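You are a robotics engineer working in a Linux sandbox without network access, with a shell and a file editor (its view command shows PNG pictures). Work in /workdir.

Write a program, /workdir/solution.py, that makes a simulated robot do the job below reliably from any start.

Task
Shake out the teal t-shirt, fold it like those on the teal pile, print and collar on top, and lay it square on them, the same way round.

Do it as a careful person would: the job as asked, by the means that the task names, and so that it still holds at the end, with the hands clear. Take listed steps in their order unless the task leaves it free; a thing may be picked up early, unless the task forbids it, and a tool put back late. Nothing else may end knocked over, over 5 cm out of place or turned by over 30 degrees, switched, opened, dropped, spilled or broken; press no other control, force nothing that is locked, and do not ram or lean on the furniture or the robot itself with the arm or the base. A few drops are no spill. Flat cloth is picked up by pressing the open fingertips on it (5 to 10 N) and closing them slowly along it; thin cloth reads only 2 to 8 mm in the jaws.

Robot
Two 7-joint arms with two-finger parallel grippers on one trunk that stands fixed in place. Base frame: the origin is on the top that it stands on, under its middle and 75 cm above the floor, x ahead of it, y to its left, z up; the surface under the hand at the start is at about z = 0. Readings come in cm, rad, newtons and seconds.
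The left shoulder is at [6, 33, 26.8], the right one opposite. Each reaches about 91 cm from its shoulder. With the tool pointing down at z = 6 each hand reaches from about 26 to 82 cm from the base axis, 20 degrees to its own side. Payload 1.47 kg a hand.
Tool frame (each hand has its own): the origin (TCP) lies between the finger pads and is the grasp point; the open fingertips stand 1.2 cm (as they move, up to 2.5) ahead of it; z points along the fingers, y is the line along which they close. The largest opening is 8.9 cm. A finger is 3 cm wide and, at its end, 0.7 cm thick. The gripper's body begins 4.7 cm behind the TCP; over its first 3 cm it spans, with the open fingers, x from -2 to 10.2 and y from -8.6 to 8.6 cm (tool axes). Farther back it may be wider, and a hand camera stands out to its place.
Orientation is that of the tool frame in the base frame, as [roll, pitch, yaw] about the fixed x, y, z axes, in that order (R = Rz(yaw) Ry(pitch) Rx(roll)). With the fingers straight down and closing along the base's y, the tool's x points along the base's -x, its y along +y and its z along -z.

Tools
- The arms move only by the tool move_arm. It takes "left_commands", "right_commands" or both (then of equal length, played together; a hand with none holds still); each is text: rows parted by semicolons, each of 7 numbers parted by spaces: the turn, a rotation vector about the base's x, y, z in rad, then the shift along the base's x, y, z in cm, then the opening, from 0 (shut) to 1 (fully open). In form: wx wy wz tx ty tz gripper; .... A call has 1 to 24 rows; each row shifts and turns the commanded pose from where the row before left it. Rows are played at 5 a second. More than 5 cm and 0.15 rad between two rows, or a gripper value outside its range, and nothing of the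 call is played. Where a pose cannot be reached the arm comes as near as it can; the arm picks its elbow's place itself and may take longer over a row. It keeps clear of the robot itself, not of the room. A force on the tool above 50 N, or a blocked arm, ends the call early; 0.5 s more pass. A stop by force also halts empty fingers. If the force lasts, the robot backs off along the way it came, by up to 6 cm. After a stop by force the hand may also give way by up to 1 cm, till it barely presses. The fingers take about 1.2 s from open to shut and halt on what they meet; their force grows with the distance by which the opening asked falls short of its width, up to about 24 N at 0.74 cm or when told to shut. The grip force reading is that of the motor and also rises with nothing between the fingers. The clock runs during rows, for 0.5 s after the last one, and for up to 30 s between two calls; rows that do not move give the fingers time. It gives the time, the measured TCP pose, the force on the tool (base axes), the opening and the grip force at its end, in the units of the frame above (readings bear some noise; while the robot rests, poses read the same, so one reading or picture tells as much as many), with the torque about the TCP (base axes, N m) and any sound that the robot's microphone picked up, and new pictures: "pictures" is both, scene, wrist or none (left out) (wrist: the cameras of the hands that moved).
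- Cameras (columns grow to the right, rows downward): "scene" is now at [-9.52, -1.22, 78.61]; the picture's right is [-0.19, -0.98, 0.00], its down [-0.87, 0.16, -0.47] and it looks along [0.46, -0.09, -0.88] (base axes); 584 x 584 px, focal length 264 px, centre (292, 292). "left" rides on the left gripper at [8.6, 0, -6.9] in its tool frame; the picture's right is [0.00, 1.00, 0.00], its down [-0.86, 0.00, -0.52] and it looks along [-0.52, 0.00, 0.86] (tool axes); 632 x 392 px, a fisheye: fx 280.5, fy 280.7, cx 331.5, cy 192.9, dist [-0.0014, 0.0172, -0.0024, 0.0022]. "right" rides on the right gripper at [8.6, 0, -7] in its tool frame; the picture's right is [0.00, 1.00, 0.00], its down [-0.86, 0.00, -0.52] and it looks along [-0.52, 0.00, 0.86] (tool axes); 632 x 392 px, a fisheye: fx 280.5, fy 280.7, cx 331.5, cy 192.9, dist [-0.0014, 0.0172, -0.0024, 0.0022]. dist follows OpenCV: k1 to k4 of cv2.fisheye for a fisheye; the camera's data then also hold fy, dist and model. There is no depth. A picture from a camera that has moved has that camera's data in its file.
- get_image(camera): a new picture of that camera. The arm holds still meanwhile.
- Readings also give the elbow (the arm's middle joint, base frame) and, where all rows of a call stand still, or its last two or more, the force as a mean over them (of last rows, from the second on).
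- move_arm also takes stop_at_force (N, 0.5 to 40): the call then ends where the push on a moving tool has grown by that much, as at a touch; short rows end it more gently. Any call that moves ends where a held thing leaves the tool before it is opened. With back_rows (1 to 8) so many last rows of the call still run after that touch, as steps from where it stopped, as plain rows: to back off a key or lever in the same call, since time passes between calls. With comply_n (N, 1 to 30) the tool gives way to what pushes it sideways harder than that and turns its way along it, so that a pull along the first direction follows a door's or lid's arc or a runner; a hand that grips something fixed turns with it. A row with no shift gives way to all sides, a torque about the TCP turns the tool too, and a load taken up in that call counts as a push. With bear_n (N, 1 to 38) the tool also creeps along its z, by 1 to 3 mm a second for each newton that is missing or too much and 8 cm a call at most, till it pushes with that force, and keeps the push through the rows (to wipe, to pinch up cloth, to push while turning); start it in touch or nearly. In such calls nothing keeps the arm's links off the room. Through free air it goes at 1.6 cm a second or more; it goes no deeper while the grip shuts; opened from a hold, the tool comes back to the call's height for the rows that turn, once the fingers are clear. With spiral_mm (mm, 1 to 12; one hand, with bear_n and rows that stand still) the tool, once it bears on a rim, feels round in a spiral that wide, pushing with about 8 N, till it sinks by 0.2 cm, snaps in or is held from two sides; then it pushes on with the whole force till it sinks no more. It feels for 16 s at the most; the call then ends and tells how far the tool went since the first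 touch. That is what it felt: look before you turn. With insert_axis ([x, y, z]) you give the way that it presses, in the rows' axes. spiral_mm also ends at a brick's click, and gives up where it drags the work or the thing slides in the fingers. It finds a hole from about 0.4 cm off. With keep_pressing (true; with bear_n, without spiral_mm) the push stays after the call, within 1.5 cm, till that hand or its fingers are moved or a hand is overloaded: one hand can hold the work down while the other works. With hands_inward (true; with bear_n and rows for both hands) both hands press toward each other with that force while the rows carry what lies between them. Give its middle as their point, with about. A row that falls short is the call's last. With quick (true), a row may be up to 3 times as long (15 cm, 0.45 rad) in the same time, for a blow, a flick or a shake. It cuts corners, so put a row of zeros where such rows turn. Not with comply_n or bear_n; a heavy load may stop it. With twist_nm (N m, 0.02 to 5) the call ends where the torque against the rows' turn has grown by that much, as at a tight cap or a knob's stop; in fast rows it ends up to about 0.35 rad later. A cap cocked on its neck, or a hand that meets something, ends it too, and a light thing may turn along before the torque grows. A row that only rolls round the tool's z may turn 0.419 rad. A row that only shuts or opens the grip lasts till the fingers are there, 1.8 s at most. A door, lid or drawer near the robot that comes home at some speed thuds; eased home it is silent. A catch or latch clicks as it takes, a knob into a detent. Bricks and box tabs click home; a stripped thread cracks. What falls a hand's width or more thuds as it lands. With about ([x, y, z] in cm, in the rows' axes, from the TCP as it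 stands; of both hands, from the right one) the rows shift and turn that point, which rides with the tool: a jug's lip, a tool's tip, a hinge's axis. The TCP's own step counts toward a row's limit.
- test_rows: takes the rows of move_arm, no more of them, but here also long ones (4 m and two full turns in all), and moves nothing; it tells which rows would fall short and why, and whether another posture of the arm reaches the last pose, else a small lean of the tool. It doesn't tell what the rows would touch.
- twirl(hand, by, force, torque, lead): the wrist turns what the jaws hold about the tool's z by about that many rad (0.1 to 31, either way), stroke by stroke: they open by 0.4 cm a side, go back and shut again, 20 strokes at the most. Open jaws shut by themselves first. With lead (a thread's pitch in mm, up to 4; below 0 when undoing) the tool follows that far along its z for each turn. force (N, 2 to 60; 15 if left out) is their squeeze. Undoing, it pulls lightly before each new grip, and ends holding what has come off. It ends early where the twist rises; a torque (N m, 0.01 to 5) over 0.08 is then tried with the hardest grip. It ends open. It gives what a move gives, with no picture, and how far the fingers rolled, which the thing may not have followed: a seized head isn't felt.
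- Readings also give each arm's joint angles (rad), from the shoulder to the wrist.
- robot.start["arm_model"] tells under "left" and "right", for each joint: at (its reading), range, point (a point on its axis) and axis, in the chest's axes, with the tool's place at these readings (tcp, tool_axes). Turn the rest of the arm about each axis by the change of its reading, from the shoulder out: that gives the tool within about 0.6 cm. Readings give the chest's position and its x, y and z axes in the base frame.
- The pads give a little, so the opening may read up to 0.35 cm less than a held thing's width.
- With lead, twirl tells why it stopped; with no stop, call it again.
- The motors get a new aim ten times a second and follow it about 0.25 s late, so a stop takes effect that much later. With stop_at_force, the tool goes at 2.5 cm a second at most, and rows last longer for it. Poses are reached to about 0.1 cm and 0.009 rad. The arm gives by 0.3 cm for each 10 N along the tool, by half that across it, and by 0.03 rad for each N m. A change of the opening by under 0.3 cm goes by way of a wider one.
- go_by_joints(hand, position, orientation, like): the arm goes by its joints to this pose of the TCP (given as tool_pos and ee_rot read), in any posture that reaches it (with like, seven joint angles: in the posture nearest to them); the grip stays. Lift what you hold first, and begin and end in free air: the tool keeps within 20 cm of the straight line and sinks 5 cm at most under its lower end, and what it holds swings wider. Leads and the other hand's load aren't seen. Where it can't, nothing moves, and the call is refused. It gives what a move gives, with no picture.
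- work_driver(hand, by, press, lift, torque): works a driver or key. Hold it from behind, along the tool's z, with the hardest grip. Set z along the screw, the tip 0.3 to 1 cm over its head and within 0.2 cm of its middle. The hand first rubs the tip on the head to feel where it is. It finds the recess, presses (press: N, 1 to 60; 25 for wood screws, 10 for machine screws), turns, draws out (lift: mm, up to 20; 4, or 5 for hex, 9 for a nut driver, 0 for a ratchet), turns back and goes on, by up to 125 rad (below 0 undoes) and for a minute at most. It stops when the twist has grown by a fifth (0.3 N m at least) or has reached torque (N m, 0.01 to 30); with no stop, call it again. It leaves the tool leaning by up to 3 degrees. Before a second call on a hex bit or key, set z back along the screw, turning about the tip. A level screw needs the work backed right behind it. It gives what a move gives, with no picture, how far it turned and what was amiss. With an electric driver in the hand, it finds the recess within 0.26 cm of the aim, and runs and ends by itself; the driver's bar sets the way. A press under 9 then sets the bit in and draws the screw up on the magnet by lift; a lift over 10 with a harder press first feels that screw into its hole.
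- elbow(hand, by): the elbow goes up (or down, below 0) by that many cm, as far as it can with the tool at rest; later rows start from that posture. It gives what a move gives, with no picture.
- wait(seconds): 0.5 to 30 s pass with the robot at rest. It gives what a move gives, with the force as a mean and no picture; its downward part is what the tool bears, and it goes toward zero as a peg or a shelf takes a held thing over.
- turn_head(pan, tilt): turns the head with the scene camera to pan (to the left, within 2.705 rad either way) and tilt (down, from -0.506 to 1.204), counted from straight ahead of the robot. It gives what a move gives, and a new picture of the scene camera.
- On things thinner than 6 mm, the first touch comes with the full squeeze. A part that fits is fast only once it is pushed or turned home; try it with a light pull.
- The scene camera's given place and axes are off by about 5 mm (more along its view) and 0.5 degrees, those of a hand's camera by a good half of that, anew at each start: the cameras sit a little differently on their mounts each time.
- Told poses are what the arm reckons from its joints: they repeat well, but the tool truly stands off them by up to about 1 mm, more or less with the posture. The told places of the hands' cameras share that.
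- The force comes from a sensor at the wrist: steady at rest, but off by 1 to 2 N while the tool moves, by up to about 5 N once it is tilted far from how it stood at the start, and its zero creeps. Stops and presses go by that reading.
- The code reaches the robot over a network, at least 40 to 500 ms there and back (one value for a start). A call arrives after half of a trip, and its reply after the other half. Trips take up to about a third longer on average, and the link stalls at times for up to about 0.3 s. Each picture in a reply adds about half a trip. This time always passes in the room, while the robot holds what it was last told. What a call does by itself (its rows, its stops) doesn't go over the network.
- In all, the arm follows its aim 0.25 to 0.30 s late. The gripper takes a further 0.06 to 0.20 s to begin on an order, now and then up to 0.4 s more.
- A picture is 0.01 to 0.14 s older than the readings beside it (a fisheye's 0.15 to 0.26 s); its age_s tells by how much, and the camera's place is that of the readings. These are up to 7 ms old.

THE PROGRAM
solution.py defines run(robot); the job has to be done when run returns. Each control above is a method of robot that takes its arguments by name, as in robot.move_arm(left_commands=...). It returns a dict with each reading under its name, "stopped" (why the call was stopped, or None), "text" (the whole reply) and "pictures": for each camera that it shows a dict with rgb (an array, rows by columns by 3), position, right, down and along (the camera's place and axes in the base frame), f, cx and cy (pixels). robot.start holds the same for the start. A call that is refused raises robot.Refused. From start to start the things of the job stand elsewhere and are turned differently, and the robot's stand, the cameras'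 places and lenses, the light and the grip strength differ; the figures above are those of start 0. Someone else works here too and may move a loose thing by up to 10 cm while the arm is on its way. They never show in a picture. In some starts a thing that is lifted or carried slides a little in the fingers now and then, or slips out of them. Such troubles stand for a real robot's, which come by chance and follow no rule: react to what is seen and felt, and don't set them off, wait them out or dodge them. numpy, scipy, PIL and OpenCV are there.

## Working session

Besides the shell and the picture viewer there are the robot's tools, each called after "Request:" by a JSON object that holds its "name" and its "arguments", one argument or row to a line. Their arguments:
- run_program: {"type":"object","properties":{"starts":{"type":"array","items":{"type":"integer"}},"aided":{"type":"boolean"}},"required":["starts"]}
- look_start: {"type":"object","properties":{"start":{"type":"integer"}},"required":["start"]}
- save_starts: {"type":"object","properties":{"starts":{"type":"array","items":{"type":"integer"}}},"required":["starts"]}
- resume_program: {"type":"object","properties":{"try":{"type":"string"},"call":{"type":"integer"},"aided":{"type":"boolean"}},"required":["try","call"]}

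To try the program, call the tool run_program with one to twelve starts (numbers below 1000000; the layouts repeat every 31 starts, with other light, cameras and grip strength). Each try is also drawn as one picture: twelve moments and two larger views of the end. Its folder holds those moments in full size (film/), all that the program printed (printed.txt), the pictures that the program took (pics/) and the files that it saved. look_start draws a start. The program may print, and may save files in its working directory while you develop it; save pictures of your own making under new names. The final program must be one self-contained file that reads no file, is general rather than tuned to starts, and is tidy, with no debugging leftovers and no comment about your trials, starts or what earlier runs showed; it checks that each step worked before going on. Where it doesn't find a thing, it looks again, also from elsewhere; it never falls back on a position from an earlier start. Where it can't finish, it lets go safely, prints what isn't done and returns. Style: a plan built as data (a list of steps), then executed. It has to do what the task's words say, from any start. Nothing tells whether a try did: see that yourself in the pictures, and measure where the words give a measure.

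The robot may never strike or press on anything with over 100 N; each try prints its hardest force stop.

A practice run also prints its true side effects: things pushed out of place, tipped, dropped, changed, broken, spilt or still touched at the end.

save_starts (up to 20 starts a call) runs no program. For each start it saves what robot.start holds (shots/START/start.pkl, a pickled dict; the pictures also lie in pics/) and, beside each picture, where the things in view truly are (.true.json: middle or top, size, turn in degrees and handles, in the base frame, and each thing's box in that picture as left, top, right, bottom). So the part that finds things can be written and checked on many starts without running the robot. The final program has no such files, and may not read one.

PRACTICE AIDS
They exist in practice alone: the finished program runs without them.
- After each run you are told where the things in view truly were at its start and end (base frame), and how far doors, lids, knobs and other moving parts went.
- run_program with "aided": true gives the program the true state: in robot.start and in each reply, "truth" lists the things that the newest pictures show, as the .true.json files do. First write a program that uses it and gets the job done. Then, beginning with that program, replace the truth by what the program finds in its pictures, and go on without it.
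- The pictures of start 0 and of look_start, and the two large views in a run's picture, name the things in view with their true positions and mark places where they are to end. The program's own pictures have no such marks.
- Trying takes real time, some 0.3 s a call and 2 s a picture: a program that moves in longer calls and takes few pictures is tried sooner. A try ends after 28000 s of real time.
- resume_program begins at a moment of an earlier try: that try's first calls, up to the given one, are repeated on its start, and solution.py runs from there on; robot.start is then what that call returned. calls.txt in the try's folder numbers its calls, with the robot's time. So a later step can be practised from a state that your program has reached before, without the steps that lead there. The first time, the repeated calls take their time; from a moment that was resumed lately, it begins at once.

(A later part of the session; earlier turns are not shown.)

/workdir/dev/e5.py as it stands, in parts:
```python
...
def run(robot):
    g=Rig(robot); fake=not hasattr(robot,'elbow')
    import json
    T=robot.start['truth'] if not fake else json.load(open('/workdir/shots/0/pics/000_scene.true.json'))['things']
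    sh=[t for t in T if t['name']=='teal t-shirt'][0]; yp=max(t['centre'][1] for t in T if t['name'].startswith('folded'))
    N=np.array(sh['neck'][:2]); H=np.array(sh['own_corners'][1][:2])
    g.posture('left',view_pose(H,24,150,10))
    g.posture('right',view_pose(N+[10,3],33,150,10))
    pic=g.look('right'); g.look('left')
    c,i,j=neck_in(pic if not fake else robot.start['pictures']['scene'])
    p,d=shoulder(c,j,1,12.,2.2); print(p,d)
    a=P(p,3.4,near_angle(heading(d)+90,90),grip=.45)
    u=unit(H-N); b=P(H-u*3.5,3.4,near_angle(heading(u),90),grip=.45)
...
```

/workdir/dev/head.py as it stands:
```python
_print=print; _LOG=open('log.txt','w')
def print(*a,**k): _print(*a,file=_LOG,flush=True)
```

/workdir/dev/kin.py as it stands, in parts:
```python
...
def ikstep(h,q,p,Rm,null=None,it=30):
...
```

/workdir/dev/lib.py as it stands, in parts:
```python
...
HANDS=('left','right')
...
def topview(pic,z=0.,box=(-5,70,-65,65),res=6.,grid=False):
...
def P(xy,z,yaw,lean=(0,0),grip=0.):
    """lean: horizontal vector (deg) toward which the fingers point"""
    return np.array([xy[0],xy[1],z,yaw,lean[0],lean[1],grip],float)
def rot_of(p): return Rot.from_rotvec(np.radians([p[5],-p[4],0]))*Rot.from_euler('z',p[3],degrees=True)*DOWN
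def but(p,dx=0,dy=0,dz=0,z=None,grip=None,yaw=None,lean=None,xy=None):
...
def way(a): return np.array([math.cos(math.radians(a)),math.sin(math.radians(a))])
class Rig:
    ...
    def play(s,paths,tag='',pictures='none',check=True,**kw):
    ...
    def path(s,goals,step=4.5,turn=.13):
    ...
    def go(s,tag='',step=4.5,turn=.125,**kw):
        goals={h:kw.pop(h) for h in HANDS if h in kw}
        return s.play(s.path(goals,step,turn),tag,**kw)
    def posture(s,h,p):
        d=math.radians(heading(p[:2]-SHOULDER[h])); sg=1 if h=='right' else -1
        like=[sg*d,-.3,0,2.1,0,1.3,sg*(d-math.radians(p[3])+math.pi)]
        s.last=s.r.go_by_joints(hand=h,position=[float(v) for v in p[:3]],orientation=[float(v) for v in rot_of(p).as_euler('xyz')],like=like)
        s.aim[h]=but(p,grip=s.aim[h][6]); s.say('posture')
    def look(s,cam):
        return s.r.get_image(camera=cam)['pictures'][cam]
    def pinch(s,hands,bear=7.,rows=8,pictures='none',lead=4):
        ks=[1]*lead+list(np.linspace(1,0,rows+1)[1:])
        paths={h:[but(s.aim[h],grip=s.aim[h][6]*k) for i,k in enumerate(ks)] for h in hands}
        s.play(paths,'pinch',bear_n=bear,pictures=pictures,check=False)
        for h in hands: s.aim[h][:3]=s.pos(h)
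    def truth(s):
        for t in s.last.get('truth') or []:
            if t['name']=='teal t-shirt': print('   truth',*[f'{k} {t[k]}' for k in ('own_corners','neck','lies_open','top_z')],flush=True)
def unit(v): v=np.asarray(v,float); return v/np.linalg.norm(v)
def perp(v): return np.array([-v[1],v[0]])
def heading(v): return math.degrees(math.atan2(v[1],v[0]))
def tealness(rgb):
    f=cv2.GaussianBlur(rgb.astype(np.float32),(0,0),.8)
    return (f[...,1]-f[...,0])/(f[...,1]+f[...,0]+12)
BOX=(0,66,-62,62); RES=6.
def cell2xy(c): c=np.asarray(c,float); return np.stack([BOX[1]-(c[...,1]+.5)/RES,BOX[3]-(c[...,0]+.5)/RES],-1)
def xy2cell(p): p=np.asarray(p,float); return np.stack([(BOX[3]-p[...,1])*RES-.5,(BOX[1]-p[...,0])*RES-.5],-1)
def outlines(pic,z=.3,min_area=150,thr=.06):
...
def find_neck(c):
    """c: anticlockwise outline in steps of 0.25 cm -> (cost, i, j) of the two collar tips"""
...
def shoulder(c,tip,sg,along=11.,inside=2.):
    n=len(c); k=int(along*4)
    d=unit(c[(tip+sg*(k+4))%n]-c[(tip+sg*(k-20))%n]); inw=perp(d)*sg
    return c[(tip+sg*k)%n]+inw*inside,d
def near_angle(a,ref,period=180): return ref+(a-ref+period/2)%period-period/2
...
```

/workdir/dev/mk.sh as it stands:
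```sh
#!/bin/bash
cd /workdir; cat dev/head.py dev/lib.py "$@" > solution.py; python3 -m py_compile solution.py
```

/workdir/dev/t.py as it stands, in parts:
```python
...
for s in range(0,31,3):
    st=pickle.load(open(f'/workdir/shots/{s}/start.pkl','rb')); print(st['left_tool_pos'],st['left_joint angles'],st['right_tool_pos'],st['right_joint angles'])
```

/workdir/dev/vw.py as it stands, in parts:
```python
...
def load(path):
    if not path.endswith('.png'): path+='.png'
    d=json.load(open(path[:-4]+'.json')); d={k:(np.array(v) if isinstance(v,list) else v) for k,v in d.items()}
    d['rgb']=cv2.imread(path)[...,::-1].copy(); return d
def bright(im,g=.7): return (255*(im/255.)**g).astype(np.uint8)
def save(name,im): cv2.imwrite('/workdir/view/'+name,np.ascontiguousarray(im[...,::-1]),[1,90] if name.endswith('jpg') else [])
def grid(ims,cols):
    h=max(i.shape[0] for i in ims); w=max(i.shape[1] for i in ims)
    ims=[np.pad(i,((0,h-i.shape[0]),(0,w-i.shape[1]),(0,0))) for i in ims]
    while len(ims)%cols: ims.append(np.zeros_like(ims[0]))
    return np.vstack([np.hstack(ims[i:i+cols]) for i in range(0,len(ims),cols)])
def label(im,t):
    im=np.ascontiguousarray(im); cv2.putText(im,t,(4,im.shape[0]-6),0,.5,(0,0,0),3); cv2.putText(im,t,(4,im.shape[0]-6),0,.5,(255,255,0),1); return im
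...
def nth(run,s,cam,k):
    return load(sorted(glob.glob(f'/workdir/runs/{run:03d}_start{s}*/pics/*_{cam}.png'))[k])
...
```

View /workdir/view/v.jpg

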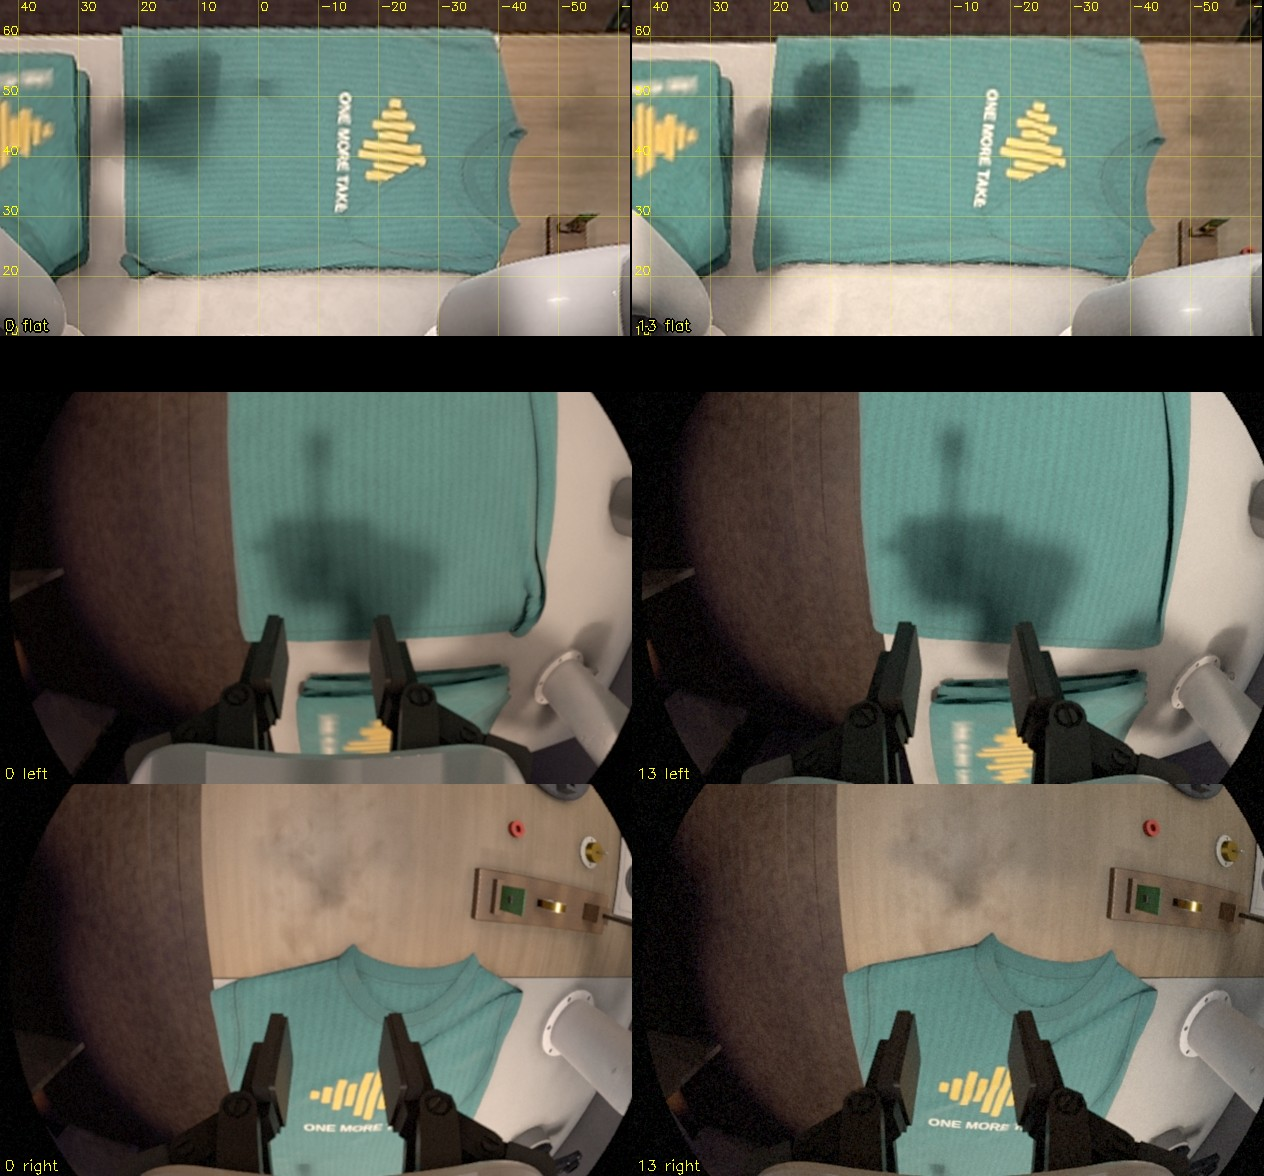

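View /workdir/view/v2.jpg

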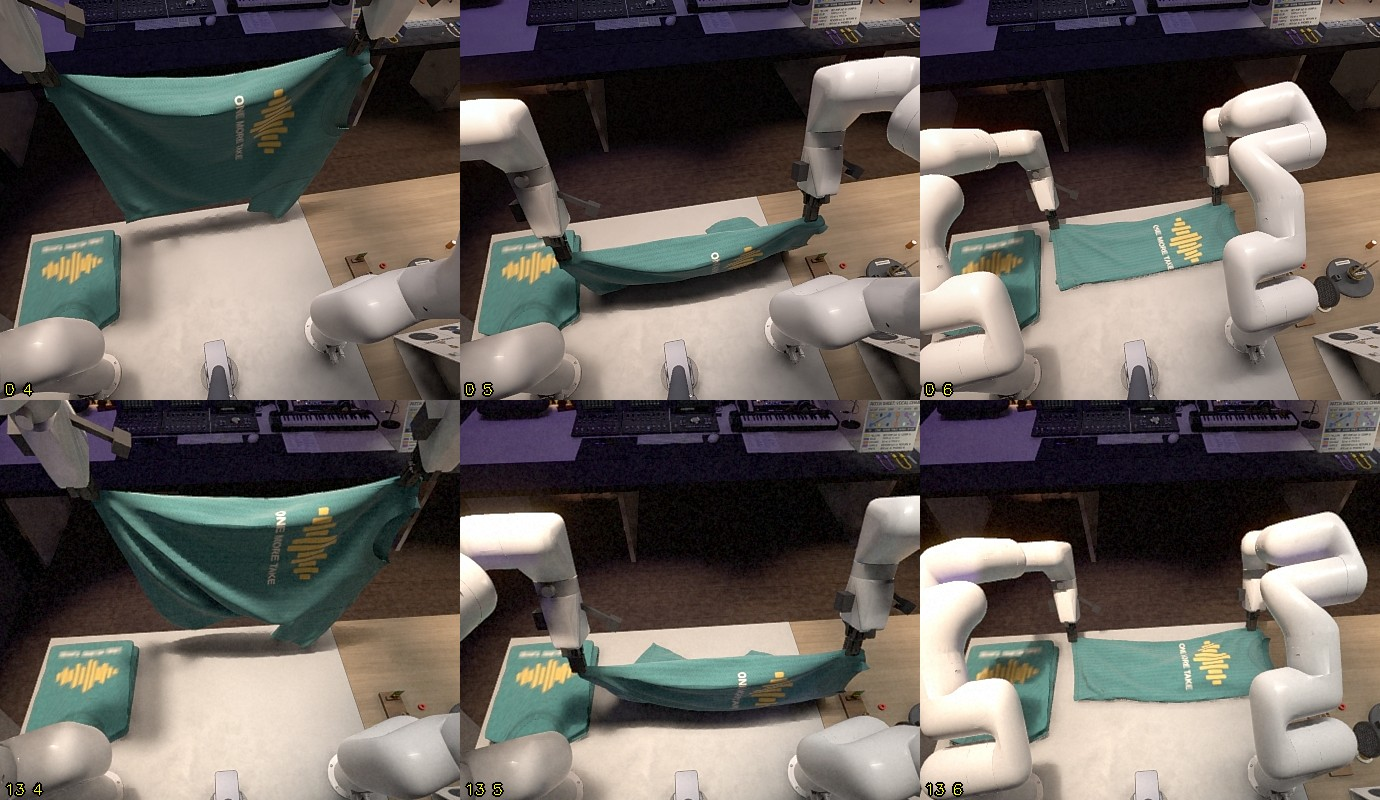

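```bash
cd /workdir; python3 - <<'E'
import sys; sys.path.insert(0,'/workdir/dev')
from vw import *
ims=[]
for s in (0,9):
  for n in ('left','right'):
    ims.append(label(bright(nth(9,s,n,-1)['rgb']),f'{s} {n}'))
for n in ('left','right'):
    ims.append(label(bright(nth(9,0,n,-2)['rgb']),f'0 {n} held'))
save('v.jpg',grid(ims,2))
E
grep truth runs/009_start9/log.txt | tail -1; grep truth runs/009_start3/log.txt | tail -1; cat runs/009_start0/pics/024_scene.json | head -c 1500
```

```text
   truth own_corners [[50.1, 14.1, 0.2], [44.0, 11.2, 0.2], [49.1, -41.3, 0.1], [33.2, -39.5, 0.5]] neck [42.1, -53.4, 0.2] lies_open 0.46 top_z 2.8
   truth own_corners [[49.1, 19.2, 0.2], [43.5, 16.9, 0.2], [49.5, -36.0, 0.1], [33.0, -35.2, 0.8]] neck [42.2, -48.6, 0.2] lies_open 0.45 top_z 3.6
{"position": [-9.52, -1.22, 78.61], "right": [-0.1854, -0.9827, 0.0], "down": [-0.868, 0.1637, -0.4689], "along": [0.4607, -0.0869, -0.8833], "f": 263.9, "cx": 292.0, "cy": 292.0, "age_s": 0.021}
```

View /workdir/view/v.jpg

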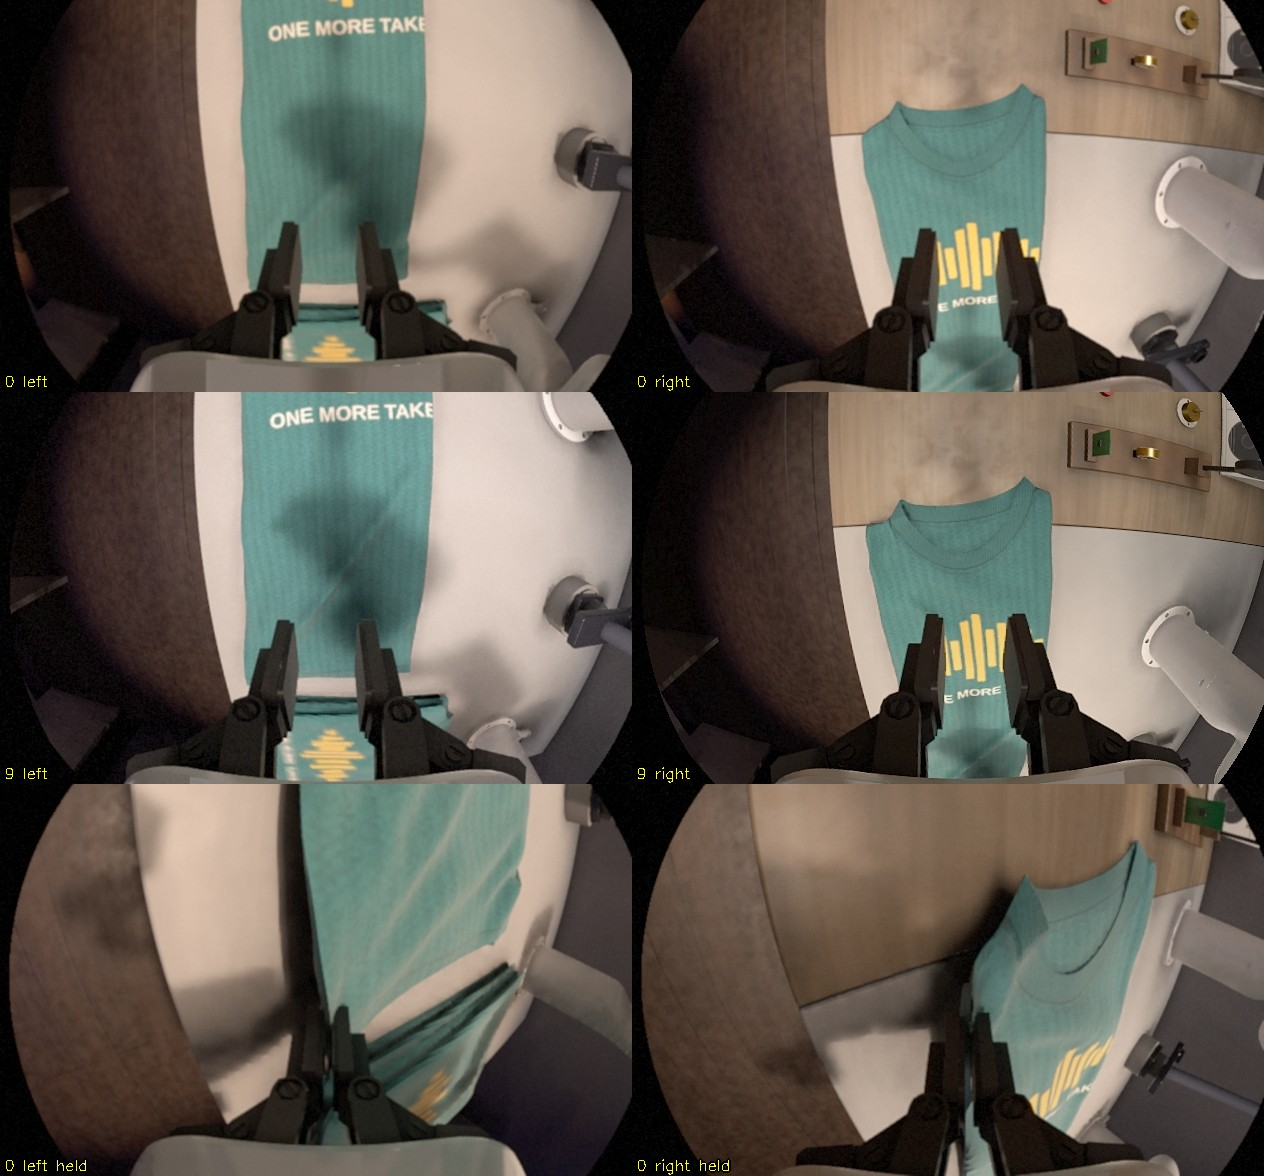

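```bash
cd /workdir; cat > dev/vis.py <<'E'
def corners(c,reach=7.):
    """sharp convex corners with two straight sides: (point, unit bisector pointing inward, angle, crookedness)"""
    n=len(c); k=int(reach*4); out=[]
    a=c-np.roll(c,10,0); b=np.roll(c,-10,0)-c
    turn=np.degrees(np.arctan2(a[:,0]*b[:,1]-a[:,1]*b[:,0],(a*b).sum(1)))
    for i in range(n):
        if turn[i]<45 or turn[i]<turn[np.arange(i-8,i+9)%n].max(): continue
        sides=[]; bend=0
        for sg in (-1,1):
            q=c[(i+sg*np.arange(4,k))%n]; m=q.mean(0); d=np.linalg.svd(q-m)[2][0]; d=d*np.sign(d@(m-c[i]))
            bend=max(bend,np.abs((q-m)@perp(d)).max()); sides.append(d)
        out.append((c[i],unit(sides[0]+sides[1]),math.degrees(math.acos(np.clip(sides[0]@sides[1],-1,1))),bend))
    return out
def print_marks(pic,c,z=.3):
    """yellow and white print points inside outline c"""
    top=topview(pic,z,BOX,RES); f=cv2.GaussianBlur(top.astype(np.float32),(0,0),.7)
    inside=np.zeros(top.shape[:2],np.uint8); cv2.fillPoly(inside,[np.round(xy2cell(c)).astype(np.int32)],1)
    inside=cv2.erode(inside,np.ones((5,5),np.uint8))>0
    t=tealness(top); cloth=np.median(f[inside&(t>.12)],axis=0)
    pale=inside&(t<.09)&(f[...,0]>1.6*cloth[0])
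    yellow=pale&((f[...,0]-f[...,2])/(f[...,0]+f[...,2]+12)>.2)
    white=pale&~(cv2.dilate(yellow.astype(np.uint8),np.ones((9,9),np.uint8))>0)
    return [cell2xy(np.argwhere(m)[:,::-1]) for m in (yellow,white)]
E
python3 - <<'E'
import sys; sys.path.insert(0,'/workdir/dev')
from vw import *
exec(open('/workdir/dev/vis.py').read())
ims=[]
for s in (0,3,9,13):
    p=nth(9,s,'left',1); im=bright(topview(p,.3,BOX,RES)).copy()
    for c in outlines(p):
        cv2.polylines(im,[xy2cell(c).astype(np.int32)],1,(255,0,0),1)
        for q,b,a,bend in corners(c):
            cv2.circle(im,tuple(xy2cell(q).astype(int)),4,(255,255,0),1); cv2.putText(im,f'{a:.0f} {bend:.1f}',tuple(xy2cell(q).astype(int)),0,.4,(255,255,0))
    ims.append(im)
save('v.jpg',grid(ims,2))
for s in range(31):
    p=load(f'/workdir/shots/{s}/pics/000_scene.png'); T=json.load(open(f'/workdir/shots/{s}/pics/000_scene.true.json'))['things']
    sh=[t for t in T if t['name']=='teal t-shirt'][0]; H=np.array(sh['own_corners'][1][:2]); N=np.array(sh['neck'][:2])
    cs=outlines(p); c=min(cs[:2],key=lambda c:c[:,1].mean()); b=find_neck(c)
    cc=sorted(corners(c),key=lambda k:np.linalg.norm(k[0]-H))[0]
    pl=[t for t in T if t['name'].startswith('folded')]
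    print(s,len(cs),'neck',[round(float(x[0]),1) for x in b[:2]],np.round((c[b[0][1]]+c[b[0][2]])/2-N,1),'hem',H,np.round(cc[0]-H,1),round(cc[2]),round(cc[3],1),'dist',np.linalg.norm(H-N).round(1),[(t['centre'],t['yaw']) for t in pl][:1])
E
```

```text
0 2 neck [3.4, 11.0] [-0.3 -0.7] hem [31.6 18.3] [ 0.2 -0.1] 90 0.0 dist 45.2 [([36.6, 41.4, 2.9], 91.0)]
1 2 neck [3.4, 9.7] [-0.9 -0.6] hem [36.4 17.8] [-0.3 -0.9] 90 0.0 dist 45.1 [([36.6, 41.4, 2.9], 91.0)]
2 2 neck [4.0, 10.5] [-0.  -0.4] hem [34.3 20.8] [1.  0.8] 91 0.1 dist 45.1 [([36.7, 41.4, 2.9], 91.0)]
3 2 neck [3.7, 10.8] [-1.5 -0.5] hem [39.1 12.3] [-0.8  0.6] 90 0.1 dist 45.2 [([36.7, 36.4, 2.9], 91.0)]
4 2 neck [3.0, 11.1] [ 0.4 -0.5] hem [37.   8.5] [0.7 0.2] 91 0.0 dist 45.2 [([36.7, 31.4, 2.9], 91.0)]
5 2 neck [3.2, 11.2] [-1.  -1.9] hem [31.7 18.8] [ 0.1 -1.1] 90 0.0 dist 45.1 [([36.6, 41.4, 2.9], 91.0)]
6 2 neck [3.2, 10.4] [-0.5 -1.9] hem [32.  20.2] [ 0.4 -1.2] 91 0.0 dist 45.2 [([36.7, 41.4, 2.9], 91.0)]
7 2 neck [3.3, 10.8] [ 1.1 -0.4] hem [38.5 10.8] [1.6 0.2] 90 0.1 dist 45.2 [([36.7, 36.4, 2.9], 91.0)]
8 2 neck [2.9, 10.2] [-1.1 -0.4] hem [39.2  9.7] [-1.1 -0.5] 91 0.1 dist 45.2 [([36.7, 31.4, 2.9], 91.0)]
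9 2 neck [10.5, 12.6] [-5.6 38.9] hem [31.5  9.1] [-0.5 -0.5] 90 0.0 dist 45.2 [([36.6, 31.4, 2.9], 91.0)]
10 2 neck [4.0, 10.5] [-1.5 -0.1] hem [37.8 17.5] [-0.   0.2] 92 0.0 dist 45.2 [([36.7, 41.4, 2.9], 91.0)]
11 2 neck [2.3, 10.4] [-0.9  0.5] hem [35.8 11.5] [-0.5 -0.3] 90 0.0 dist 45.1 [([36.6, 31.4, 2.9], 91.0)]
12 2 neck [3.7, 10.7] [-0.1 -1.7] hem [31.2 21.4] [ 0.2 -1.3] 90 0.1 dist 45.2 [([36.6, 41.4, 2.9], 91.0)]
13 2 neck [2.6, 10.4] [-1.  -1.1] hem [38.3 22.5] [-0.5 -1.5] 91 0.1 dist 45.1 [([36.6, 41.4, 2.9], 91.0)]
14 2 neck [3.3, 9.1] [-0.3 -0.3] hem [33.9 21.4] [ 0.3 -0.3] 91 0.0 dist 45.2 [([36.7, 41.4, 2.9], 91.0)]
15 2 neck [3.8, 11.6] [-0.6 -1.5] hem [31.8 21.2] [-0.2 -1.1] 89 0.1 dist 45.2 [([36.7, 41.4, 2.9], 91.0)]
16 2 neck [3.5, 12.0] [-0.9 -1.6] hem [33.1 18.7] [-0.6 -1. ] 91 0.1 dist 45.1 [([36.7, 41.4, 2.9], 91.0)]
17 2 neck [3.5, 9.8] [-1.2 -1. ] hem [33.  20.1] [-0.8 -0.7] 91 0.1 dist 45.1 [([36.6, 41.4, 2.9], 91.0)]
18 2 neck [3.5, 10.1] [-0.8 -0.1] hem [34.9 15.4] [-0.1 -0.2] 91 0.1 dist 45.3 [([36.7, 36.4, 2.9], 91.0)]
19 2 neck [3.8, 10.5] [-1.4 -0.8] hem [36.8 21.6] [-0.6  0.1] 90 0.1 dist 45.1 [([36.7, 41.4, 2.9], 91.0)]
20 2 neck [3.6, 10.0] [-0.5 -0.8] hem [36. 22.] [-0.5 -0.6] 91 0.1 dist 45.3 [([36.6, 41.4, 2.9], 91.0)]
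21 2 neck [2.9, 10.1] [ 0.1 -0.2] hem [29.3 14.6] [ 0.6 -0.5] 92 0.1 dist 45.2 [([36.6, 36.4, 2.9], 91.0)]
22 2 neck [3.6, 10.4] [-1.1 -1.9] hem [34.9 19.1] [-0.3 -1.4] 90 0.1 dist 45.1 [([36.7, 41.4, 2.9], 91.0)]
23 2 neck [2.9, 10.5] [-0.5 -1.3] hem [31.4 21.8] [ 0.4 -0.6] 91 0.1 dist 45.2 [([36.7, 41.4, 2.9], 91.0)]
24 2 neck [3.6, 9.4] [-1.2 -0.6] hem [32.1 19.1] [-0.7 -0.7] 91 0.1 dist 45.2 [([36.7, 41.4, 2.9], 91.0)]
25 2 neck [3.8, 10.7] [-0.7 -0.4] hem [36.4 20.9] [0.1 0.2] 90 0.0 dist 45.2 [([36.7, 41.4, 2.9], 91.0)]
26 2 neck [3.7, 10.6] [-0.6 -1.1] hem [32.4 20.6] [ 0.6 -0.2] 90 0.0 dist 45.2 [([36.7, 41.4, 2.9], 91.0)]
27 2 neck [3.1, 10.9] [ 0.2 -2.4] hem [30.3 19. ] [ 1.  -1.1] 89 0.0 dist 45.2 [([36.7, 41.4, 2.9], 91.0)]
28 2 neck [3.0, 10.2] [-0.8 -1. ] hem [37.4 17.6] [ 0.1 -0.6] 91 0.0 dist 45.2 [([36.7, 41.4, 2.9], 91.0)]
29 2 neck [3.5, 10.7] [ 0.2 -0.8] hem [37.  23.5] [ 0.4 -0.3] 92 0.1 dist 45.2 [([36.7, 41.4, 2.9], 91.0)]
30 2 neck [3.3, 10.7] [ 0.3 -1.3] hem [32.8 21.1] [ 0.8 -0.6] 92 0.1 dist 45.2 [([36.7, 41.4, 2.9], 91.0)]
```

View /workdir/view/v.jpg

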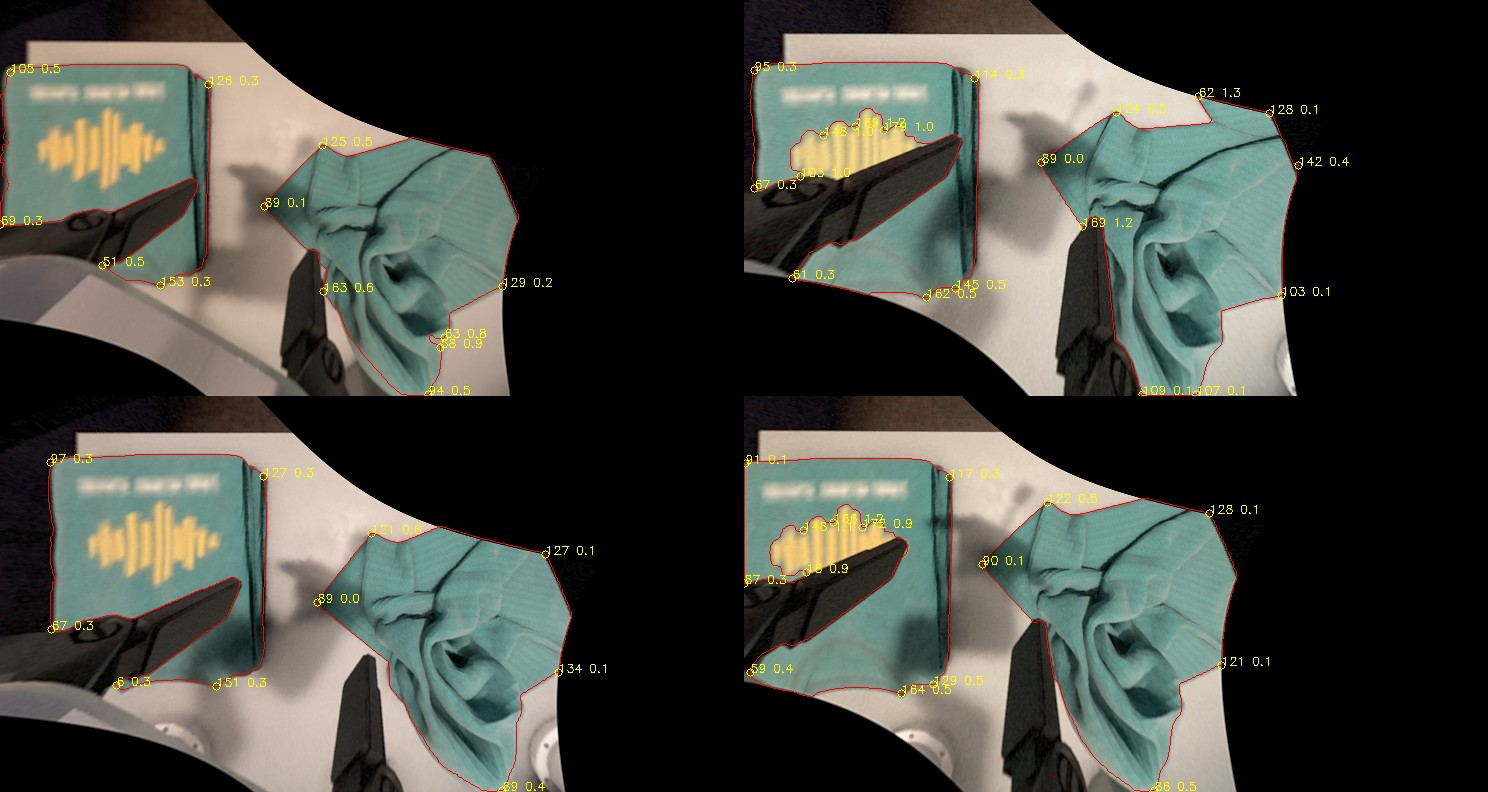

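```bash
cd /workdir; python3 - <<'E'
import sys; sys.path.insert(0,'/workdir/dev')
from lib import *
from kin import *
for y in (30.4,28.9,25.4,20.4):
  for lx in (-20,-10,0,10):
    out=[]
    for ly in range(0,66,3):
        p=P((54,y),8,95,(lx,ly))
        q,e=ikstep('right',[.9,.6,0,.9,0,1.3,2.3],p[:3],rot_of(p).as_matrix(),null=lambda q:np.array([0,0,-.3*q[2],0,0,0,0]),it=60)
        if e<.1 and q[3]>.55: out.append((ly,round(q[3],2),round(q[6],2))); break
    print(y,lx,out)
E
python3 - <<'E'
import pickle
t={s:[round(float(v),1) for v in pickle.load(open(f'/workdir/shots/{s}/start.pkl','rb'))['right_tool_pos']] for s in range(31)}
open('/workdir/dev/head.py','w').write("_print=print; _LOG=open('log.txt','w')\ndef print(*a,**k): _print(*a,file=_LOG,flush=True)\n_T="+repr(t)+"\ndef start_no(robot): return min(_T,key=lambda s:sum(abs(a-b) for a,b in zip(_T[s],robot.start['right_tool_pos'])))\n")
print(t)
E
```

```text
30.4 -20 [(48, np.float64(0.55), np.float64(1.8))]
30.4 -10 [(36, np.float64(0.66), np.float64(1.96))]
30.4 0 [(24, np.float64(0.59), np.float64(2.2))]
30.4 10 [(18, np.float64(0.76), np.float64(2.36))]
28.9 -20 [(45, np.float64(0.66), np.float64(1.79))]
28.9 -10 [(30, np.float64(0.58), np.float64(2.06))]
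28.9 0 [(21, np.float64(0.67), np.float64(2.21))]
28.9 10 [(12, np.float64(0.64), np.float64(2.4))]
25.4 -20 [(33, np.float64(0.61), np.float64(1.96))]
25.4 -10 [(21, np.float64(0.6), np.float64(2.13))]
25.4 0 [(12, np.float64(0.66), np.float64(2.28))]
25.4 10 [(3, np.float64(0.6), np.float64(2.43))]
20.4 -20 [(21, np.float64(0.64), np.float64(2.04))]
20.4 -10 [(9, np.float64(0.56), np.float64(2.2))]
20.4 0 [(0, np.float64(0.63), np.float64(2.32))]
20.4 10 [(0, np.float64(1.04), np.float64(2.43))]
{0: [36.6, -14.0, 30.6], 1: [37.5, -11.3, 31.8], 2: [41.3, -20.9, 27.9], 3: [39.8, -23.5, 29.3], 4: [33.5, -31.9, 34.4], 5: [35.1, -17.2, 35.5], 6: [44.4, -13.0, 27.6], 7: [37.9, -26.5, 32.1], 8: [47.5, -46.9, 28.8], 9: [41.5, -33.6, 25.4], 10: [37.6, -10.8, 33.8], 11: [41.5, -33.6, 30.9], 12: [35.1, -17.5, 35.0], 13: [35.4, -16.8, 35.2], 14: [36.2, -14.8, 33.9], 15: [41.8, -19.8, 26.1], 16: [37.5, -11.2, 30.8], 17: [35.6, -16.2, 35.6], 18: [34.4, -18.8, 35.2], 19: [42.0, -19.3, 31.5], 20: [37.1, -12.3, 31.2], 21: [33.4, -20.4, 35.6], 22: [41.1, -21.2, 30.7], 23: [37.2, -12.0, 35.4], 24: [37.1, -12.8, 36.0], 25: [35.7, -16.1, 31.9], 26: [44.0, -14.4, 27.1], 27: [37.2, -12.2, 34.0], 28: [41.5, -20.4, 26.8], 29: [43.6, -15.7, 27.2], 30: [35.8, -16.0, 32.1]}
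```

```bash
cd /workdir; cat >> dev/vis.py <<'E'
def line_fit(q):
    m=q.mean(0)
    for _ in range(4):
        d=np.linalg.svd(q-m,full_matrices=False)[2][0]; r=np.abs((q-m)@perp(d)); q=q[r<=max(.25,2*np.median(r))]; m=q.mean(0)
    return m,d
def normals(c,k=6):
    d=np.roll(c,-k,0)-np.roll(c,k,0); d/=np.linalg.norm(d,axis=1,keepdims=True)+1e-9
    return np.stack([d[:,1],-d[:,0]],1)
def blob_at(pic,xy,z=.3):
    cs=outlines(pic,z)
    return max(cs,key=lambda c:cv2.pointPolygonTest(c.astype(np.float32),(float(xy[0]),float(xy[1])),True))
def pile_in(pic,xy,z=3.9):
    c=blob_at(pic,xy,z); nr=normals(c); m=c.mean(0)
    far=c[(nr[:,0]>.9)&(c[:,0]>m[0]+8)]; q,d=line_fit(far); u=perp(d)*np.sign(perp(d)[0]); v=perp(u)
    s,t=(c-q)@u,(c-q)@v; mid=(s>-24)&(s<-4)
    lo,hi=np.median(t[mid&(nr@v<-.9)]),np.median(t[mid&(nr@v>.9)])
    return q+v*(lo+hi)/2,u,hi-lo,-s.min()
def strip_in(pic,xy):
    c=blob_at(pic,xy,.6); b=find_neck(c)[0]; tips=c[[b[1],b[2]]]; nk=tips.mean(0); nr=normals(c)
    u=unit(c.mean(0)-nk)
    for _ in range(2):
        v=perp(u); s,t=(c-nk)@u,(c-nk)@v; L=np.median(s[(nr@u>.9)&(s>45)])
        ss=np.arange(8,L-3,2.); e=np.array([[np.median(t[(np.abs(s-a)<1.2)&(sg*(nr@v)>.3)]) for sg in (-1,1)] for a in ss])
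        k,t0=np.polyfit(ss,e.mean(1),1); u=unit(u+v*k)
    return dict(neck=nk,cost=b[0],u=u,L=L,ss=ss,e=e,v=v,u0=perp(-v))
E
cat > dev/e6.py <<'E'
def neck_in(c):
    b=find_neck(c); print('neck',[round(float(x[0]),1) for x in b[:3]],c[b[0][1]],c[b[0][2]]); return b[0]
def hem_in(c,N):
    k=[k for k in corners(c) if abs(k[2]-90)<12 and k[3]<.4]
    return max(k,key=lambda k:k[0][1])
def run(robot):
    g=Rig(robot); fake=not hasattr(robot,'elbow'); S=start_no(robot); var=S in (3,13); print('start',S)
    sc=robot.start['pictures']['scene']
    cs=outlines(sc)[:2]; c=min(cs,key=lambda c:c[:,1].mean()); pc=max(outlines(sc,3.9)[:2],key=lambda c:c[:,1].mean())
    yp=(pc[:,1].min()+pc[:,1].max())/2+.7; print('yp',yp)
    H,bis,*_=hem_in(c,None); Sg=H+[13,-45]
    g.posture('left',P(H+[0,-3],20,90,(-15,0),1))
    g.posture('right',P(Sg+[-6,0],24,90,(0,0),1))
    pr=g.look('right'); pl=g.look('left')
    c=blob_at(pr if not fake else sc,Sg+[-10,10]); cost,i,j=neck_in(c)
    p,d=shoulder(c,j,1,12.,2.2)
    a=P(p,3.4,near_angle(heading(d)+90,90),grip=.45)
    H,bis,*_=min(corners(blob_at(pl if not fake else sc,H+[0,-8])),key=lambda k:np.linalg.norm(k[0]-H))
    b=P(H+bis*3.5,3.4,near_angle(heading(bis),90),grip=.45); print(a,b)
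    g.go('above',right=[but(a,z=10),a],left=[but(b,z=10),b],pictures='wrist')
    g.pinch(HANDS,rows=1,lead=3)
    yc=yp-50
    def pair(x,z,w,lean=0,grip=0,skew=0):
        return P((x-skew,yc+w/2),z,90,(lean,0),grip),P((x,yc-w/2),z,90,(lean,0),grip)
    def both(tag,pts,**kw):
        Q=[pair(*a) for a in pts]
        g.go(tag,left=[a[0] for a in Q],right=[a[1] for a in Q],**kw); g.truth()
    w=58
    both('lift',[(40,30,46),(46,53,53,20),(68,52,w,45)])
    Q=[pair(x,z,w,45) for x,z in [(68,40),(68,40),(68,52),(68,52)]*2+[(68,40)]]
    g.play({'left':[a[0] for a in Q],'right':[a[1] for a in Q]},'shake',quick=True); g.truth()
    both('drag',[(66,14,w,10),(48,7,w,-15),(30,6,w,-35,0,3),(25,5,w,-38,0,4)])
    both('open',[(25,5,w,-38,.45,4)])
    g.go('up',left=[pair(28,11,w,-38,.45,4)[0],P((38,yc+w/2-8),27,90,(-10,0),.45)],right=[pair(28,11,w,-38,.45)[1],P((38,yc-w/2),27,90,(-10,0),.45)],pictures='both'); g.truth()
    if fake: p=np.array([52,yc-w/2]); q=np.array([55,yc+w/2])
    else:
        pr,pl=g.last['pictures']['right'],g.last['pictures']['left']
        c=blob_at(pr,(50,yc-20)); cost,i,j=neck_in(c)
        p,d=shoulder(c,j,1,7.8,3.)
        sc=g.last['pictures']['scene']
        c=blob_at(pl,(50,yc+15)); nr=normals(c)
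        m,d=line_fit(c[(nr[:,1]>.9)&(np.abs(c[:,1]-yc-w/2-2)<6)&(c[:,0]<59)]); d=d*np.sign(d[0])
        Y,W=print_marks(pr,blob_at(pr,(50,yc-20)))
        W=W[(np.abs(W[:,1]-np.median(Y[:,1])-8.5)<4)]
        tf=np.percentile((W-m)@d,99.5); q=m+d*(tf+3.8)-perp(d)*2.7; print('hem',m,d,'text far',tf,len(W),len(Y),q)
        q[0]=min(q[0],57.3)
    a=P(p,3.4,90,grip=.45); b=P(q,3.4,90,grip=.45)
    w=np.linalg.norm((a-b)[:2])+(3 if var else 1.5); print('pinch B',a,b,w)
    g.go('above',right=[but(a,z=10),a],left=[but(b,z=10),b],pictures='wrist')
    g.pinch(HANDS,rows=1,lead=3)
    yc-=1
    both('liftB',[(50,20,w-2),(49,54,w,20)],pictures='scene')
    both('layA',[(49,52,w,15),(27.5,32,w,-28)],step=3)
    both('layB',[(42,18.5,w,-30),(55,4.5,w,-35)],step=3)
    both('open',[(55,4.5,w,-35,.3)])
    g.go('up',left=[pair(58,9,w,-35,.3)[0],P((50,yp-12),25,110,(0,0),.45),P((45,yp),38,180,(0,0),.45)],right=[pair(58,9,w,-35,.3)[1],P((52,yc-20),25,110,(0,0),.45),P((49,yc),36,185,(0,0),.45)],pictures='both'); g.truth()
    if fake: F,pu=np.array([54.5,yp]),np.array([1.,0]); near,far=np.array([31,yc]),np.array([53,yc])
    else:
        pr,pl=g.last['pictures']['right'],g.last['pictures']['left']
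        F,pu,pw,plen=pile_in(pl,(40,yp)); print('pile',F,pu,pw,plen)
        st=strip_in(pr,(42,yc)); print(st)
        e=[np.interp(36,st['ss'],st['e'][:,k]) for k in (0,1)]
        base=st['neck']+st['u0']*36.3
        far,near=base+st['v']*(e[0]+3),base+st['v']*(e[1]-3)
    a0=near_angle(heading(near-far),180,360); h=np.linalg.norm(near-far)/2; m=(near+far)/2
    a=P(far,3.8,a0+5,grip=.45); b=P(near,3.8,a0,grip=.45); print('half',a,b)
    g.go('above',right=[but(a,z=12),a],left=[P((36,yc+20),25,180,(0,0),.45),but(b,z=12),b],pictures='wrist')
    g.pinch(HANDS,rows=1,lead=3,pictures='wrist')
    h+=.3
    def two(m,z,ang,lr=(0,0),ll=(0,0),grip=0):
        return P(m+h*way(ang),z,ang,ll,grip),P(m-h*way(ang),z,ang+5,lr,grip)
    def both2(tag,Q,**kw):
        g.go(tag,left=[a[0] for a in Q],right=[a[1] for a in Q],**kw); g.truth()
    both2('liftC',[two(m,46,a0)],pictures='both',step=3.5)
    a1=heading(pu)+90; ly=float(np.clip(2.4*(F[1]-h-19),0,30)); ll=(0,-15) if var else (0,0)
    both2('carry',[two(np.array([38,(m[1]+F[1])/2]),47,(a0+a1)/2,(0,ly/2)),two(F-pu*33,46,a1,(0,max(ly,20)),ll)],pictures='both',step=3)
    both2('touch',[two(F-pu*36,41,a1,(0,max(ly,20)),ll)],pictures='both',step=2)
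    end=two(F-pu*1.,8.3,a1,(0,ly),ll if var else (-25,0))
    both2('layC',[end],pictures='both',step=2.5)
    op=[but(p,grip=.3) for p in end]
    both2('open',[op])
    g.go('up',left=[but(op[0],dz=6,dx=1),P((45,yp),38,90,(0,0),.45)],right=[but(op[1],dz=5,dy=-3),P((45,yp-35),30,95,(0,0),.45)],pictures='both'); g.truth()
    g.go('look',left=[P((45,yp),38,180,(0,0),.45)],pictures='both')
E
dev/mk.sh dev/vis.py dev/e6.py; cd /tmp; python3 /workdir/dev/fake.py 0; cut -c1-190 log.txt | sed 's/F\[0. 0. 0.\]//g'
```

```text
   !! left short 0.0 q7 2.41 q4 1.96
   !! right short 0.0 q7 2.75 q4 1.19
   !! left short 0.0 q7 2.56 q4 2.14
   !! right short 0.0 q7 2.79 q4 1.40
   !! left short 0.0 q7 2.52 q4 2.25
   !! right short 0.0 q7 2.75 q4 1.51
start 0
yp 42.03333333333333
[3.0/0] posture: l[31.8 15.2 20. ] w8.87  e[ 2 35 56] q4 2.42 q7 -1.1 r[ 36.6 -14.   30.5] w8.87  e[  3 -41  55] q4 2.21 q7 -2.4 
[6.0/0] posture: l[31.8 15.2 20. ] w8.87  e[ 2 35 56] q4 2.42 q7 -1.1 r[ 38.8 -26.8  24. ] w8.87  e[ -3 -35  55] q4 2.46 q7 1.8 
neck [3.4, 11.0, 11.6] [ 18.1 -24.8] [ 32.81 -29.57]
[ 44.47 -26.05   3.4   93.8    0.     0.     0.45] [31.79 14.74  3.4  90.    0.    0.    0.45]
[8.0/0] above: l[31.8 14.7  3.4] w3.99  e[ 9 31 56] q4 2.80 q7 -1.0 r[ 44.5 -26.1   3.4] w3.99  e[ 15 -31  55] q4 2.54 q7 1.7 
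[9.6/0] pinch: l[31.8 14.7  3.4] w0.43  e[ 9 31 56] q4 2.80 q7 -1.0 r[ 44.5 -26.1   3.4] w0.43  e[ 15 -31  55] q4 2.54 q7 1.7 
[14.0/0] lift: l[68. 21. 52.] w0.43  e[12 31 56] q4 1.51 q7 -1.2 r[ 68. -37.  52.] w0.43  e[ 11 -33  56] q4 1.57 q7 1.5 
[16.6/0] shake: l[68. 21. 40.] w0.43  e[12 32 56] q4 1.88 q7 -1.1 r[ 68. -37.  40.] w0.43  e[ 10 -33  56] q4 1.94 q7 1.4 
[21.0/0] drag: l[21. 21.  5.] w0.43  e[10 31 56] q4 2.71 q7 -1.4 r[ 25. -37.   5.] w0.43  e[ 12 -34  56] q4 2.64 q7 1.5 
[22.0/0] open: l[21. 21.  5.] w3.99  e[10 31 56] q4 2.71 q7 -1.4 r[ 25. -37.   5.] w3.99  e[ 12 -34  56] q4 2.64 q7 1.5 
[24.4/0] up: l[38. 13. 27.] w3.99  e[ 5 33 57] q4 2.12 q7 -1.1 r[ 38. -37.  27.] w3.99  e[  0 -32  56] q4 2.27 q7 1.5 
pinch B [ 52.   -36.97   3.4   90.     0.     0.     0.45] [55.   21.03  3.4  90.    0.    0.    0.45] 59.577534382926416
[26.8/0] above: l[55.  21.   3.4] w3.99  e[22 29 51] q4 2.11 q7 -1.3 r[ 52.  -37.    3.4] w3.99  e[ 20 -34  53] q4 2.28 q7 1.5 
[28.4/0] pinch: l[55.  21.   3.4] w0.43  e[22 29 51] q4 2.11 q7 -1.3 r[ 52.  -37.    3.4] w0.43  e[ 20 -34  53] q4 2.28 q7 1.5 
[31.6/0] liftB: l[49.  20.8 54. ] w0.43  e[ 5 33 57] q4 1.45 q7 -1.3 r[ 49.  -38.8  54. ] w0.43  e[  4 -33  56] q4 1.50 q7 1.4 
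[34.6/1] layA: l[27.5 20.8 32. ] w0.43  e[ 0 35 56] q4 2.16 q7 -1.2 r[ 27.5 -38.8  32. ] w0.43  e[ -2 -32  55] q4 2.20 q7 1.4 
[38.2/1] layB: l[55.  20.8  4.5] w0.43  e[31 28 42] q4 1.33 q7 -1.4 r[ 55.  -38.8   4.5] w0.43  e[ 31 -35  43] q4 1.38 q7 1.5 
[39.2/1] open: l[55.  20.8  4.5] w2.66  e[31 28 42] q4 1.33 q7 -1.4 r[ 55.  -38.8   4.5] w2.66  e[ 31 -35  43] q4 1.38 q7 1.5 
[43.8/1] up: l[45. 42. 38.] w3.99  e[ 4 33 56] q4 1.87 q7 -0.2 r[49. -9. 36.] w3.99  e[ 12 -30  56] q4 1.60 q7 0.4 
half [ 53.    -8.97   3.8  185.     0.     0.     0.45] [ 31.    -8.97   3.8  180.     0.     0.     0.45]
[47.8/1] above: l[31.  -9.   3.8] w3.99  e[14 20 52] q4 2.17 q7 1.0 r[53.  -9.   3.8] w3.99  e[ 22 -25  51] q4 2.01 q7 0.4 
[49.4/1] pinch: l[31.  -9.   3.8] w0.43  e[14 20 52] q4 2.17 q7 1.0 r[53.  -9.   3.8] w0.43  e[ 22 -25  51] q4 2.01 q7 0.4 
[52.8/1] liftC: l[30.7 -9.  46. ] w0.43  e[11 25 55] q4 1.17 q7 1.0 r[53.3 -9.  46. ] w0.43  e[ 20 -26  52] q4 0.86 q7 0.4 
[59.2/1] carry: l[21.5 53.3 46. ] w0.43  e[-4 24 54] q4 1.91 q7 -2.4 r[21.5 30.7 46. ] w0.43  e[ 10 -19  53] q4 1.13 q7 2.8 
[60.6/1] touch: l[18.5 53.3 41. ] w0.43  e[-3 20 52] q4 2.14 q7 -2.6 r[18.5 30.7 41. ] w0.43  e[  9 -21  54] q4 1.40 q7 2.8 
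[65.4/1] layC: l[53.5 53.3  8.3] w0.43  e[27 40 47] q4 1.53 q7 -1.9 r[53.5 30.7  8.3] w0.43  e[ 25 -11  34] q4 0.82 q7 2.1 
[66.4/1] open: l[53.5 53.3  8.3] w2.66  e[27 40 47] q4 1.53 q7 -1.9 r[53.5 30.7  8.3] w2.66  e[ 25 -11  34] q4 0.82 q7 2.1 
[69.0/1] up: l[45. 42. 38.] w3.99  e[ 4 32 56] q4 1.87 q7 -1.8 r[45.  7. 30.] w3.99  e[ 15 -24  53] q4 1.48 q7 2.3 
[72.4/1] look: l[45. 42. 38.] w3.99  e[ 4 32 56] q4 1.87 q7 -0.2 r[45.  7. 30.] w3.99  e[ 15 -24  53] q4 1.48 q7 2.3 
```

```bash
cd /workdir; python3 - <<'E'
import sys; sys.path.insert(0,'/workdir/dev')
from vw import *
exec(open('/workdir/dev/vis.py').read())
for s in (0,3,9,13):
    p=nth(9,s,'scene',-1); st=strip_in(p,(42,-10)); print(s,st['neck'],st['cost'],st['u'],st['L'],(st['e'][:,1]-st['e'][:,0])[::4])
    print('  pile',pile_in(p,(40,38)))
    p=nth(9,s,'scene',3); c=blob_at(p,(50,-25)); Y,W=print_marks(p,c); W=W[(np.abs(W[:,1]-np.median(Y[:,1])-8.5)<4)]; print('  print',len(Y),len(W),Y.mean(0),W.min(0),W.max(0))
    p=nth(9,s,'right',3); c=blob_at(p,(50,-35)); Y,W=print_marks(p,c); print('  print hand',len(Y),len(W),Y.mean(0) if len(Y) else 0)
E
```

```text
0 [ 42.37 -44.61] 4.801210982409965 [-0.  1.] 67.47640358093544 [ 23.67   1.73 -11.85  22.62  22.93  23.67  23.62  25.57]
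  pile (array([53.77, 41.57]), array([1.  , 0.02]), np.float64(28.65335086343698), np.float64(36.34919704579813))
  print 2836 1281 [ 41.78 -22.28] [ 30.75 -16.08] [ 60.92 -12.75]
  print hand 0 906 0
3 [40.47 19.24] 5.0619336275084885 [ 0.03 -1.  ] 66.93056382543114 [25.14 23.68 23.66 22.1  21.71 23.51 23.68]
  pile (array([53.14, 37.33]), array([1.  , 0.02]), np.float64(29.076508543155448), np.float64(37.03987287124293))
  print 1389 1130 [ 40.67 -26.96] [ 31.25 -22.42] [ 50.25 -17.58]
  print hand 0 336 0
9 [ 41.36 -54.63] 6.942615108088066 [-0.01  1.  ] 67.43515639156413 [23.94 23.84 23.08 22.66 22.94 23.85 23.99 25.92]
  pile (array([53.05, 31.09]), array([1.  , 0.02]), np.float64(28.20001964718376), np.float64(36.407850951341146))
  print 2452 1255 [ 40.83 -32.32] [ 30.08 -25.92] [ 49.58 -23.08]
  print hand 0 815 0
13 [ 41.54 -44.81] 1.5306393860090417 [0.02 1.  ] 65.23567312498548 [24.34 24.01 23.5  22.87 22.51 22.33 22.04]
  pile (array([52.64, 39.4 ]), array([1.  , 0.02]), np.float64(27.67249627440163), np.float64(34.23153108475435))
  print 2632 1278 [ 41.7  -23.84] [ 31.58 -18.08] [ 51.08 -13.92]
  print hand 0 878 0
```

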